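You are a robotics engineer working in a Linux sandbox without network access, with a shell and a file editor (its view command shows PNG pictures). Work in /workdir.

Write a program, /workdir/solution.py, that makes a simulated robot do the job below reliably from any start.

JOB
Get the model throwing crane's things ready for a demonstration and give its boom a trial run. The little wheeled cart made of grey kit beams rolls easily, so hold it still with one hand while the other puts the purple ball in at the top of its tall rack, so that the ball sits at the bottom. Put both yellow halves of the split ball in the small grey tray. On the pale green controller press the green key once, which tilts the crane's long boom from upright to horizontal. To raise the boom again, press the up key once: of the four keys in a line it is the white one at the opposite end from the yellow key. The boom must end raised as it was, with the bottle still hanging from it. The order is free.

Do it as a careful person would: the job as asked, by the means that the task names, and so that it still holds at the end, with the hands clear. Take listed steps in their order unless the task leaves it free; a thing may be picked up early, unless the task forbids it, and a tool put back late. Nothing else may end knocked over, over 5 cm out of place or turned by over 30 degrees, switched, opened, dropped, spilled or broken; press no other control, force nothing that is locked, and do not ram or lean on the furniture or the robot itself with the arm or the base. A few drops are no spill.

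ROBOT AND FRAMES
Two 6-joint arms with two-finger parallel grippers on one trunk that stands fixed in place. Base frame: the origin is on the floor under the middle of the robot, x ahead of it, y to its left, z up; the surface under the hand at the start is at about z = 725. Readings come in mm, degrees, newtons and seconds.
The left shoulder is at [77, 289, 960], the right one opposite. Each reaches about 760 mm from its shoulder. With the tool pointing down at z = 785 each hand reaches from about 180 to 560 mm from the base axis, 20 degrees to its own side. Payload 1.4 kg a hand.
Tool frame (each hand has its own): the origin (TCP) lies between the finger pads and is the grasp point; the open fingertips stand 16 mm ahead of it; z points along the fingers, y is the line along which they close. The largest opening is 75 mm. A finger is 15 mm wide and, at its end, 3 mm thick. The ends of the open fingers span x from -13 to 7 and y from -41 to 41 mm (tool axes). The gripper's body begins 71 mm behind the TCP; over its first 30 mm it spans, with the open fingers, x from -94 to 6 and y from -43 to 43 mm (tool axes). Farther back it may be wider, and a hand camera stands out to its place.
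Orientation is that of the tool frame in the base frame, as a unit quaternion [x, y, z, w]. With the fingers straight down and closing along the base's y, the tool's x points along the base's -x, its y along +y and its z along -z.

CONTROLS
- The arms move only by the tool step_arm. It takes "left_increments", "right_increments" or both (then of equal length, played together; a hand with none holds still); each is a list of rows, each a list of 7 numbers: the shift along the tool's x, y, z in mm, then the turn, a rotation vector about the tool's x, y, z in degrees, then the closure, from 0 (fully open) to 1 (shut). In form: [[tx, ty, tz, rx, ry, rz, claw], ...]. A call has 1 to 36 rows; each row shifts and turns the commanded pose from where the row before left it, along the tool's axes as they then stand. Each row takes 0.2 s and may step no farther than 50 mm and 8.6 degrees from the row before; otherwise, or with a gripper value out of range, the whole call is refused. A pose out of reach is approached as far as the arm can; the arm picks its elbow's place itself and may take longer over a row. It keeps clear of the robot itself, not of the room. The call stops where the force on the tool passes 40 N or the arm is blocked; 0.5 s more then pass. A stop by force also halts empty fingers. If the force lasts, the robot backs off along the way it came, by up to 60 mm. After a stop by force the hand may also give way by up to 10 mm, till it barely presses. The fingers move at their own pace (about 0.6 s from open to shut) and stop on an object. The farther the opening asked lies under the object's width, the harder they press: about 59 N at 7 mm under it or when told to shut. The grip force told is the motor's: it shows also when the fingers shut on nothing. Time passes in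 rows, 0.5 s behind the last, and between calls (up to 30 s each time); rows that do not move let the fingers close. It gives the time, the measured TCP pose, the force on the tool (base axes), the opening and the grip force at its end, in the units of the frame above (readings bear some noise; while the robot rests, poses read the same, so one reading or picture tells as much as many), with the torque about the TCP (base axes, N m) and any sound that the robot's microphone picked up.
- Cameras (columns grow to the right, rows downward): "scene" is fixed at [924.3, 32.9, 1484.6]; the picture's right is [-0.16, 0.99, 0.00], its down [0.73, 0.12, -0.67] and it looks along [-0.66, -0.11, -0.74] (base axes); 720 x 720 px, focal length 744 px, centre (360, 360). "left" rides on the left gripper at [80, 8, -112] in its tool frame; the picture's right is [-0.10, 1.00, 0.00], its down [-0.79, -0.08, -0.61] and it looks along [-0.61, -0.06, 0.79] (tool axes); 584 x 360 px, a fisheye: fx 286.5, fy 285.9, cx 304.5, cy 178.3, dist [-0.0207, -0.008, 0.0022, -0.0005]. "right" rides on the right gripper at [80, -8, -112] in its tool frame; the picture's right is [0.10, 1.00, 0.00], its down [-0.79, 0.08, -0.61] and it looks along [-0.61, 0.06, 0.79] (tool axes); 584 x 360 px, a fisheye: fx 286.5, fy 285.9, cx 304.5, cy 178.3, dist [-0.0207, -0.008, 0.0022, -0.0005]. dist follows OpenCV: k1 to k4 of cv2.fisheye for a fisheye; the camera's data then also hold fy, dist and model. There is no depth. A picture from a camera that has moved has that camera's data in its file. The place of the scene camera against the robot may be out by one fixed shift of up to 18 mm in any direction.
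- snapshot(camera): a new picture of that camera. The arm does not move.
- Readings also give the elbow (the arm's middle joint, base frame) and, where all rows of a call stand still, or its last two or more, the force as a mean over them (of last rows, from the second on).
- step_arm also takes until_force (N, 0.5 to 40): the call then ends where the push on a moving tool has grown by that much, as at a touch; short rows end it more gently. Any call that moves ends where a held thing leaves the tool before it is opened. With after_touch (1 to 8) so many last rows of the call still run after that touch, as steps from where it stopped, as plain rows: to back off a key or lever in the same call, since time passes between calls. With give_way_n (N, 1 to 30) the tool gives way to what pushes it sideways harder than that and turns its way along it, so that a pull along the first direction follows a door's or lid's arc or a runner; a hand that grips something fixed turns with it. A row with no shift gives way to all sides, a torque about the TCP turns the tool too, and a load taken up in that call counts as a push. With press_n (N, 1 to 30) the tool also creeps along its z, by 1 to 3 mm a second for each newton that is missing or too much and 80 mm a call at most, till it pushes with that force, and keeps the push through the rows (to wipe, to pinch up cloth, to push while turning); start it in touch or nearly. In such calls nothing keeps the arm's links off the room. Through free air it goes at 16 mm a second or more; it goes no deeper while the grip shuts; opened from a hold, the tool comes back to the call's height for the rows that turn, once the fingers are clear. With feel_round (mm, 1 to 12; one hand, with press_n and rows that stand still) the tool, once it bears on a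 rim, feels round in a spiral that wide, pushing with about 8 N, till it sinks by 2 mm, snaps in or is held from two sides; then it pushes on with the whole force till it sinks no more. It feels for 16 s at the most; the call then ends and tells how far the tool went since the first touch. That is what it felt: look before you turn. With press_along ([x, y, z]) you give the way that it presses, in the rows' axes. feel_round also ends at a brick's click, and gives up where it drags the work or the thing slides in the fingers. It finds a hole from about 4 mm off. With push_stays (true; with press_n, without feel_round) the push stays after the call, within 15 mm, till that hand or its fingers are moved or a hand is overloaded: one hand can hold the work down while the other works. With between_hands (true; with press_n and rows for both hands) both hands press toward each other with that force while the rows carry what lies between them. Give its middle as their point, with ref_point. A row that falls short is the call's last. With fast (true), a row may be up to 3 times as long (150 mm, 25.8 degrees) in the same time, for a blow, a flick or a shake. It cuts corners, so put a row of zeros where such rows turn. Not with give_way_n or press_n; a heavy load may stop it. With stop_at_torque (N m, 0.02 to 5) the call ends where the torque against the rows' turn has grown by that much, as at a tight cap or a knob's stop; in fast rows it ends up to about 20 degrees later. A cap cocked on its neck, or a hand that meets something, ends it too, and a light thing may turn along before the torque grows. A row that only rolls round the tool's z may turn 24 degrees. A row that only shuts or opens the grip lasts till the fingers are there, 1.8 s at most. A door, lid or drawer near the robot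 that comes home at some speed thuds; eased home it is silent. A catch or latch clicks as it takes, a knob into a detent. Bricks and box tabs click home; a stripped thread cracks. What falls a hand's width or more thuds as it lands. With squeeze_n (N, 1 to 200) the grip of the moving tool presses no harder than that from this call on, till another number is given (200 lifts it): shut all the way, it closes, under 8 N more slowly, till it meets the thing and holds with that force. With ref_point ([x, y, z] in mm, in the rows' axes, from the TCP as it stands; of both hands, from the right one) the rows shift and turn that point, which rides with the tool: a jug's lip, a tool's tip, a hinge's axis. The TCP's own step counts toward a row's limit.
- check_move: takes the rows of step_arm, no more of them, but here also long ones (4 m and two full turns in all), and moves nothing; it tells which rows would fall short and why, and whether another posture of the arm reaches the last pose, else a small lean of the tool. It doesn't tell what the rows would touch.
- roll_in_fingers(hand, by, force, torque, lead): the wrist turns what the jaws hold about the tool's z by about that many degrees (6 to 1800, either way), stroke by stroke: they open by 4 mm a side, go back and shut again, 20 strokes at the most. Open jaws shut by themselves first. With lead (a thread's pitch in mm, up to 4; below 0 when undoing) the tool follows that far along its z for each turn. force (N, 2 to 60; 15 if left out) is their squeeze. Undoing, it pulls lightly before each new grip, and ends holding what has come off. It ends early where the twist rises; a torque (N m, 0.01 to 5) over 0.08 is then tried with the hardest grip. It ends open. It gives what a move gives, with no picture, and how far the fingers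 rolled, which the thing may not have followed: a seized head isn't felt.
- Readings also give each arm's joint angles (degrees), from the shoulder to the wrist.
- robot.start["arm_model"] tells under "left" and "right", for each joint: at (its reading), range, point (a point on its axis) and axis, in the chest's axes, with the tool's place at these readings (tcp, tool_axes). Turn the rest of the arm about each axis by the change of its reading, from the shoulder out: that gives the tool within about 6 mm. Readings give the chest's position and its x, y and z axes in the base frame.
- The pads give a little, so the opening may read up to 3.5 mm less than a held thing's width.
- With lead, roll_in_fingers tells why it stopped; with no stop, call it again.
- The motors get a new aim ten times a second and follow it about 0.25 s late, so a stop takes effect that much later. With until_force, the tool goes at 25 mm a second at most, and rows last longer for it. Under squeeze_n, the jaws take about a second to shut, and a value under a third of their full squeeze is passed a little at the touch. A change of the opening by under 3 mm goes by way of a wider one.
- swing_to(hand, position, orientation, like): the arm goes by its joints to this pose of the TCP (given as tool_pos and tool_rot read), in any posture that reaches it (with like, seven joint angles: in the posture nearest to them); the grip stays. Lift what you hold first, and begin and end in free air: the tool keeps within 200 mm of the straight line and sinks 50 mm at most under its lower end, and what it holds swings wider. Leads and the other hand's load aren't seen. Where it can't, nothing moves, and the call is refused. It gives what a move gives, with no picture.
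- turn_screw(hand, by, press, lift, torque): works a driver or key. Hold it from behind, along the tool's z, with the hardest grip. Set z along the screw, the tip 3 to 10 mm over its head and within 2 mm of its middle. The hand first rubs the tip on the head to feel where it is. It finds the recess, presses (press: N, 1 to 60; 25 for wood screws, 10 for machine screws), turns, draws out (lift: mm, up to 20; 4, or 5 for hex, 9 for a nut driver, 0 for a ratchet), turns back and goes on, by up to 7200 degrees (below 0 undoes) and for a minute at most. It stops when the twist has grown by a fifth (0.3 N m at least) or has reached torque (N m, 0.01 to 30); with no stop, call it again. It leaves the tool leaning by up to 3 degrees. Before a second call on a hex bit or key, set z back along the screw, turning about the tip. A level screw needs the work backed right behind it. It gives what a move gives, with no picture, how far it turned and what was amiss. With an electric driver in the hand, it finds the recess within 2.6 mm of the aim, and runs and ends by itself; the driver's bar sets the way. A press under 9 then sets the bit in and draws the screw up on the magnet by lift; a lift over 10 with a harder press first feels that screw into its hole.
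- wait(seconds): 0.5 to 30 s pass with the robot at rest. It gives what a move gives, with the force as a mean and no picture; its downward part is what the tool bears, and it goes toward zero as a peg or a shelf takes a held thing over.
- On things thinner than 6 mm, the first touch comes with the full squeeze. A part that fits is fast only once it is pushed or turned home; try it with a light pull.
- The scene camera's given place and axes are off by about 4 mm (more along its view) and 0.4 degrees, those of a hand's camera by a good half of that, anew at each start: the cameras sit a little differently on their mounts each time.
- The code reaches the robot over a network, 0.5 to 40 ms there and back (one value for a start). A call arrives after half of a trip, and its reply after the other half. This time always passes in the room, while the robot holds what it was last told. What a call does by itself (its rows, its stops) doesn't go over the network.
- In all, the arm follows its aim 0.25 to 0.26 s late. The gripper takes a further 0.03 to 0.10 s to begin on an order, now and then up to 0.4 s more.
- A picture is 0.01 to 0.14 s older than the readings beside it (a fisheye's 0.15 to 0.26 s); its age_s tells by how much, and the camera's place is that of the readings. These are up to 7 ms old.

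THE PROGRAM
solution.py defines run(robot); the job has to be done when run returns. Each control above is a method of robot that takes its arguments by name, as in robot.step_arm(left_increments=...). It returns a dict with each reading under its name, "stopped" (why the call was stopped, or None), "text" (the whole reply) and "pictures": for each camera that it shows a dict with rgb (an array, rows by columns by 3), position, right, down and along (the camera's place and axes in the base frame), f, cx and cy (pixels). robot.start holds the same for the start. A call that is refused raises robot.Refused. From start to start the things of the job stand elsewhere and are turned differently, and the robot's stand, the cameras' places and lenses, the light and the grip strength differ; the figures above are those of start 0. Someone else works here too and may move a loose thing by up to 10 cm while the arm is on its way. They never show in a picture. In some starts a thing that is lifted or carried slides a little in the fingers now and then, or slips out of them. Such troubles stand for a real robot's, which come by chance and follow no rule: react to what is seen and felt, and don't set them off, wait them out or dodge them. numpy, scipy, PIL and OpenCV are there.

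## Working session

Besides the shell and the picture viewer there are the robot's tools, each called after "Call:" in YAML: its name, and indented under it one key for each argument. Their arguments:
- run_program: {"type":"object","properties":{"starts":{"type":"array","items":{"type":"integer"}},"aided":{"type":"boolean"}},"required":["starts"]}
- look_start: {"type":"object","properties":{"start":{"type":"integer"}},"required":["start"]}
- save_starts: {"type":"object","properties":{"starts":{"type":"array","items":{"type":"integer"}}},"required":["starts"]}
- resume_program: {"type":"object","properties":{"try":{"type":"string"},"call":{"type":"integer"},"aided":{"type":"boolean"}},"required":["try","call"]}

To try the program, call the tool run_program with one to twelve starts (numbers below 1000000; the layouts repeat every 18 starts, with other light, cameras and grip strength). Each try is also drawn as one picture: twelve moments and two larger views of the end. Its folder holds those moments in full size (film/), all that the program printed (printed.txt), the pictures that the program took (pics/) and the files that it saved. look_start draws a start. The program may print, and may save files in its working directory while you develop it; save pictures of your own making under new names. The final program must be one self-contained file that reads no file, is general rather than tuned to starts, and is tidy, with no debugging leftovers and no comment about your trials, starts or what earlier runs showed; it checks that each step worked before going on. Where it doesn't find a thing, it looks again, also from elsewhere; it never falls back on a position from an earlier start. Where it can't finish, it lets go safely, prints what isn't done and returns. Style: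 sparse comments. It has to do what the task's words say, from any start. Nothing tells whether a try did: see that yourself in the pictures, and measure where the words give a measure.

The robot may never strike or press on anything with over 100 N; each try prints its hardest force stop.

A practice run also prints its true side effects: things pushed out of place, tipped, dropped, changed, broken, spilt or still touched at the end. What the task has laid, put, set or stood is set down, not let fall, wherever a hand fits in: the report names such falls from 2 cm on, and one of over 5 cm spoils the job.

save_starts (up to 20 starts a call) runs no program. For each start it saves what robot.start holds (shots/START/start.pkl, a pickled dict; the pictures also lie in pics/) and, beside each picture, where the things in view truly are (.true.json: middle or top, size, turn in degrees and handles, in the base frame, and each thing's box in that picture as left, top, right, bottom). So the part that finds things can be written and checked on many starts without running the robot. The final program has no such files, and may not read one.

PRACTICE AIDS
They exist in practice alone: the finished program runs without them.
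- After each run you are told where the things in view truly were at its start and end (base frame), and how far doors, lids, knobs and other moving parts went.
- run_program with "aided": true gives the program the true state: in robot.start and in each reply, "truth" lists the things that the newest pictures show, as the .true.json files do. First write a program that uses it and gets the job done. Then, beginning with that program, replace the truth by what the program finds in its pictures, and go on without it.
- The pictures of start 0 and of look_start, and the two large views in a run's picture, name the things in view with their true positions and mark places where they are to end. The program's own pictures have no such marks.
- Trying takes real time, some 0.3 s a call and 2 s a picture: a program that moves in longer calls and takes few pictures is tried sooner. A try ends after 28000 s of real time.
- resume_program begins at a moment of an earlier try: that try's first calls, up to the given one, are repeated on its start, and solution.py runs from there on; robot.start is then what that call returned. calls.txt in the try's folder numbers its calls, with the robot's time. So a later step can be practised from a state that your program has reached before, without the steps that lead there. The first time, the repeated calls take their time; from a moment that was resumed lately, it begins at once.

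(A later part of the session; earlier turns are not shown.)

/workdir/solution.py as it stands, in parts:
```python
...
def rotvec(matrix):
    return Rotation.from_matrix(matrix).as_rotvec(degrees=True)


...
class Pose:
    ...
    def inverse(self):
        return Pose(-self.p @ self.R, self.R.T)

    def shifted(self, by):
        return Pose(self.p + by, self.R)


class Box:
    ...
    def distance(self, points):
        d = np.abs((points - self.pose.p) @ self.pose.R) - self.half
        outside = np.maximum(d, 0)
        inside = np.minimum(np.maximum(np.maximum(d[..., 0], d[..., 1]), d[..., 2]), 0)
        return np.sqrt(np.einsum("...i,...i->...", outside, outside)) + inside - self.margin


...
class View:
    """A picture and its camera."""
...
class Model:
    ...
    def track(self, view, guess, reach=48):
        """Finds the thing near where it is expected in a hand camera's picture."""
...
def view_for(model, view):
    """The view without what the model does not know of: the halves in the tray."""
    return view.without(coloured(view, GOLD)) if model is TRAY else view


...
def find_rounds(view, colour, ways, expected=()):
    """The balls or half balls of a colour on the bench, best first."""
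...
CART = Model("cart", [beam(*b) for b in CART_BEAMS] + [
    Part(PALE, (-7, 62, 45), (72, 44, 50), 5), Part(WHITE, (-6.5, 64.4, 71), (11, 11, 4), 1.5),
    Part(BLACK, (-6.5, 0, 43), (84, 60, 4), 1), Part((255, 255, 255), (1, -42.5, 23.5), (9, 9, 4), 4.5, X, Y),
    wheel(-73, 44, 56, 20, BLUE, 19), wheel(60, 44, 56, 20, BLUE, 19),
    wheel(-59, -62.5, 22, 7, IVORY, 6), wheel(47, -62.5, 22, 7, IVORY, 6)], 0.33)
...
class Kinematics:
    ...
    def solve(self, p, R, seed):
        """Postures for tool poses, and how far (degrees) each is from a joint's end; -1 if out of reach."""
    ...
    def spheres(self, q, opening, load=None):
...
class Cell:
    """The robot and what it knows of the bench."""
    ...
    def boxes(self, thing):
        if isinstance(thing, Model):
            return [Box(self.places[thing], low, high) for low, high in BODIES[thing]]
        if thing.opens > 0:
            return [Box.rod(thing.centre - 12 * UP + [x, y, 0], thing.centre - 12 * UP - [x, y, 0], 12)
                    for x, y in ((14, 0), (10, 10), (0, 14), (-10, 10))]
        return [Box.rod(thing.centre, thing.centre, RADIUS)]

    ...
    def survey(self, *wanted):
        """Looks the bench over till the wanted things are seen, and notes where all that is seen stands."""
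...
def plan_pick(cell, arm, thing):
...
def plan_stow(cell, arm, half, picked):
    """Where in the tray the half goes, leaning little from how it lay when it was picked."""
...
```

```bash
cd /workdir/dev; cat > t81.py <<'EOF'
import sys, json, pickle
sys.path.insert(0, "/workdir")
import numpy as np
from PIL import Image
import solution as S
np.set_printoptions(precision=1, suppress=True, linewidth=160)
d = "/workdir/runs/044_start1037/pics/"
def load(n):
    pic = json.load(open(d + n + ".json"))
    pic["rgb"] = np.array(Image.open(d + n + ".png").convert("RGB"))
    return pic
class R:
    start = pickle.load(open("/workdir/shots/1037/start.pkl", "rb"))
    def snapshot(self, camera): return {"pictures": {"scene": load("041_scene")}}
cell = S.Cell(R())
cell.survey("tray", "half")
print({m.name: (p.p, round(p.yaw, 1)) for m, p in cell.places.items()}, [h.centre for h in cell.halves], cell.stowed)
half = cell.halves[0]
for arm in cell.arms:
    plan = S.plan_pick(cell, arm, half)
    st = S.plan_stow(cell, arm, half, plan.goal)
    print(arm.side, "pick", round(plan.cost, 2), "stow", round(st.cost, 2), "z", plan.goal.R[:, 2].round(2) * 100, "cam above", plan.above(arm.mount.p), "cam goal", plan.goal(arm.mount.p))
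    for share in (1, 0.62, 0.33, 0):
        pose = plan.goal.shifted(share * (plan.above.p - plan.goal.p))
        q, _ = arm.kin.solve(pose.p[None], pose.R[None], plan.posture)
        c, r = arm.kin.spheres(q, 72)
        gaps = np.stack([b.distance(c[0]) - r for b in cell.boxes(S.CART)])
        b, k = np.unravel_index(gaps.argmin(), gaps.shape)
        print("   share", share, "min gap", gaps.min().round(1), "box", b, "sphere", k, "in tool", pose.inverse()(c[0, k]), r[k], "per box", gaps.min(1))
arm = cell.right
for n in ("045_right", "048_right"):
    pic = load(n)
    v = S.View(pic)
    tool = v.pose @ arm.mount.inverse()
    for name, guess in (("before", cell.places[S.CART]),):
        pose, m = S.CART.track(v, guess)
        print(n, "tool", tool.p, "cart", pose.p, round(pose.yaw, 1), S.rotvec(pose.R @ guess.R.T), round(m, 2))
    for model in (S.TRAY, S.CONTROLLER):
        pose, m = model.track(S.view_for(model, v), cell.places[model])
        print("    ", model.name, pose.p - cell.places[model].p, S.rotvec(pose.R @ cell.places[model].R.T), round(m, 2))
    print("    halves", [h.centre for h in S.find_rounds(v, S.GOLD, [1])])
EOF
python t81.py; for r in 036_start1001 037_start1001 040_start1019; do echo $r; ls /workdir/runs/$r/pics | grep png | head -22 | tr '\n' ' '; echo; done
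```

```text
{'cart': (array([ 428.6, -160.4,  725. ]), -104.3), 'controller': (array([691.5, -34.6, 725. ]), -118.7), 'tray': (array([478.4,  32. , 725. ]), 45.2)} [array([550.7, -81.7, 751.2])] [array([-30.3,   0.1,  26.2])]
left pick 16.72 stow 1.97 z [ 53. -21. -82.] cam above [387.6 -39.3 872.4] cam goal [416.9 -51.1 797.3]
   share 1 min gap -5.1 box 0 sphere 25 in tool [ -6. -49. -62.] 14.0 per box [ -5.1  32.1  92.3  31.   33.5 104.9 106.6]
   share 0.62 min gap -3.7 box 0 sphere 25 in tool [ -6. -49. -62.] 14.0 per box [-3.7 39.9 98.6 22.2 10.3 77.1 98.5]
   share 0.33 min gap 3.4 box 0 sphere 25 in tool [ -6. -49. -62.] 14.0 per box [  3.4  50.5 108.5  17.7   7.1  56.4  92.2]
   share 0 min gap 1.2 box 4 sphere 22 in tool [ -2. -44. -36.] 10.0 per box [  8.3  65.  119.1  10.7   1.2  33.7  89.7]
right pick 7.26 stow 8.42 z [ 33.  -9. -94.] cam above [409.  -63.7 914.2] cam goal [427.  -68.9 832.5]
   share 1 min gap 8.3 box 0 sphere 25 in tool [ -6. -49. -62.] 14.0 per box [  8.3  33.8  96.3  30.1  36.5 130.2 102.9]
   share 0.62 min gap 9.1 box 0 sphere 0 in tool [-10. -34. -85.] 18.0 per box [  9.1  42.5  99.8  20.6  13.1 112.4  93.5]
   share 0.33 min gap 11.4 box 4 sphere 20 in tool [  1. -40. -16.] 7.0 per box [13.6 49.8 83.5 15.  11.4 89.5 86.4]
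   share 0 min gap 7.2 box 3 sphere 25 in tool [ -6. -49. -62.] 14.0 per box [13.6 65.8 65.1  7.2  7.3 64.4 84.6]
045_right tool [521.  -68.8 833.1] cart [ 420.5 -161.1  724.5] -103.4 [-1.9  3.7  0.9] 0.46
     tray [-14.6   0.4 -11.4] [ 3.3 -0.9  3. ] 0.59
     controller [-15.9   9.1 -15.8] [-1.3  2.7  2.5] 0.52
    halves [array([539.1, -77.6, 743.9])]
048_right tool [522.  -73.2 792.1] cart [ 425.7 -155.3  722.5] -103.5 [1.5 2.  0.9] 0.16
     tray [-11.   -0.1  -8. ] [-1.2  2.7  2. ] 0.64
     controller [ -4.6  10.3 -19. ] [-0.   1.2  4.3] 0.36
    halves [array([542.5, -12.6, 741.4]), array([448.5,  12.9, 746.2])]
036_start1001
000_left.png 000_right.png 000_scene.png 001_scene.png 005_left.png 013_left.png 016_left.png 027_left.png 030_left.png 036_left.png 039_scene.png 043_right.png 045_right.png 049_right.png 058_right.png 064_right.png 071_right.png 074_scene.png 075_scene.png 079_right.png 082_right.png 087_right.png 
037_start1001
000_left.png 000_right.png 000_scene.png 001_scene.png 009_left.png 013_left.png 017_left.png 024_left.png 026_left.png 030_left.png 034_left.png 043_left.png 047_left.png 051_left.png 057_left.png 060_left.png 063_left.png 067_left.png 071_left.png 078_left.png 082_left.png 086_left.png 
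040_start1019
000_left.png 000_right.png 000_scene.png 001_scene.png 005_left.png 008_left.png 015_left.png 028_left.png 031_left.png 037_left.png 040_scene.png 044_right.png 050_right.png 057_right.png 070_right.png 077_right.png 084_right.png 087_scene.png 088_scene.png 092_right.png 095_right.png 098_right.png 
```

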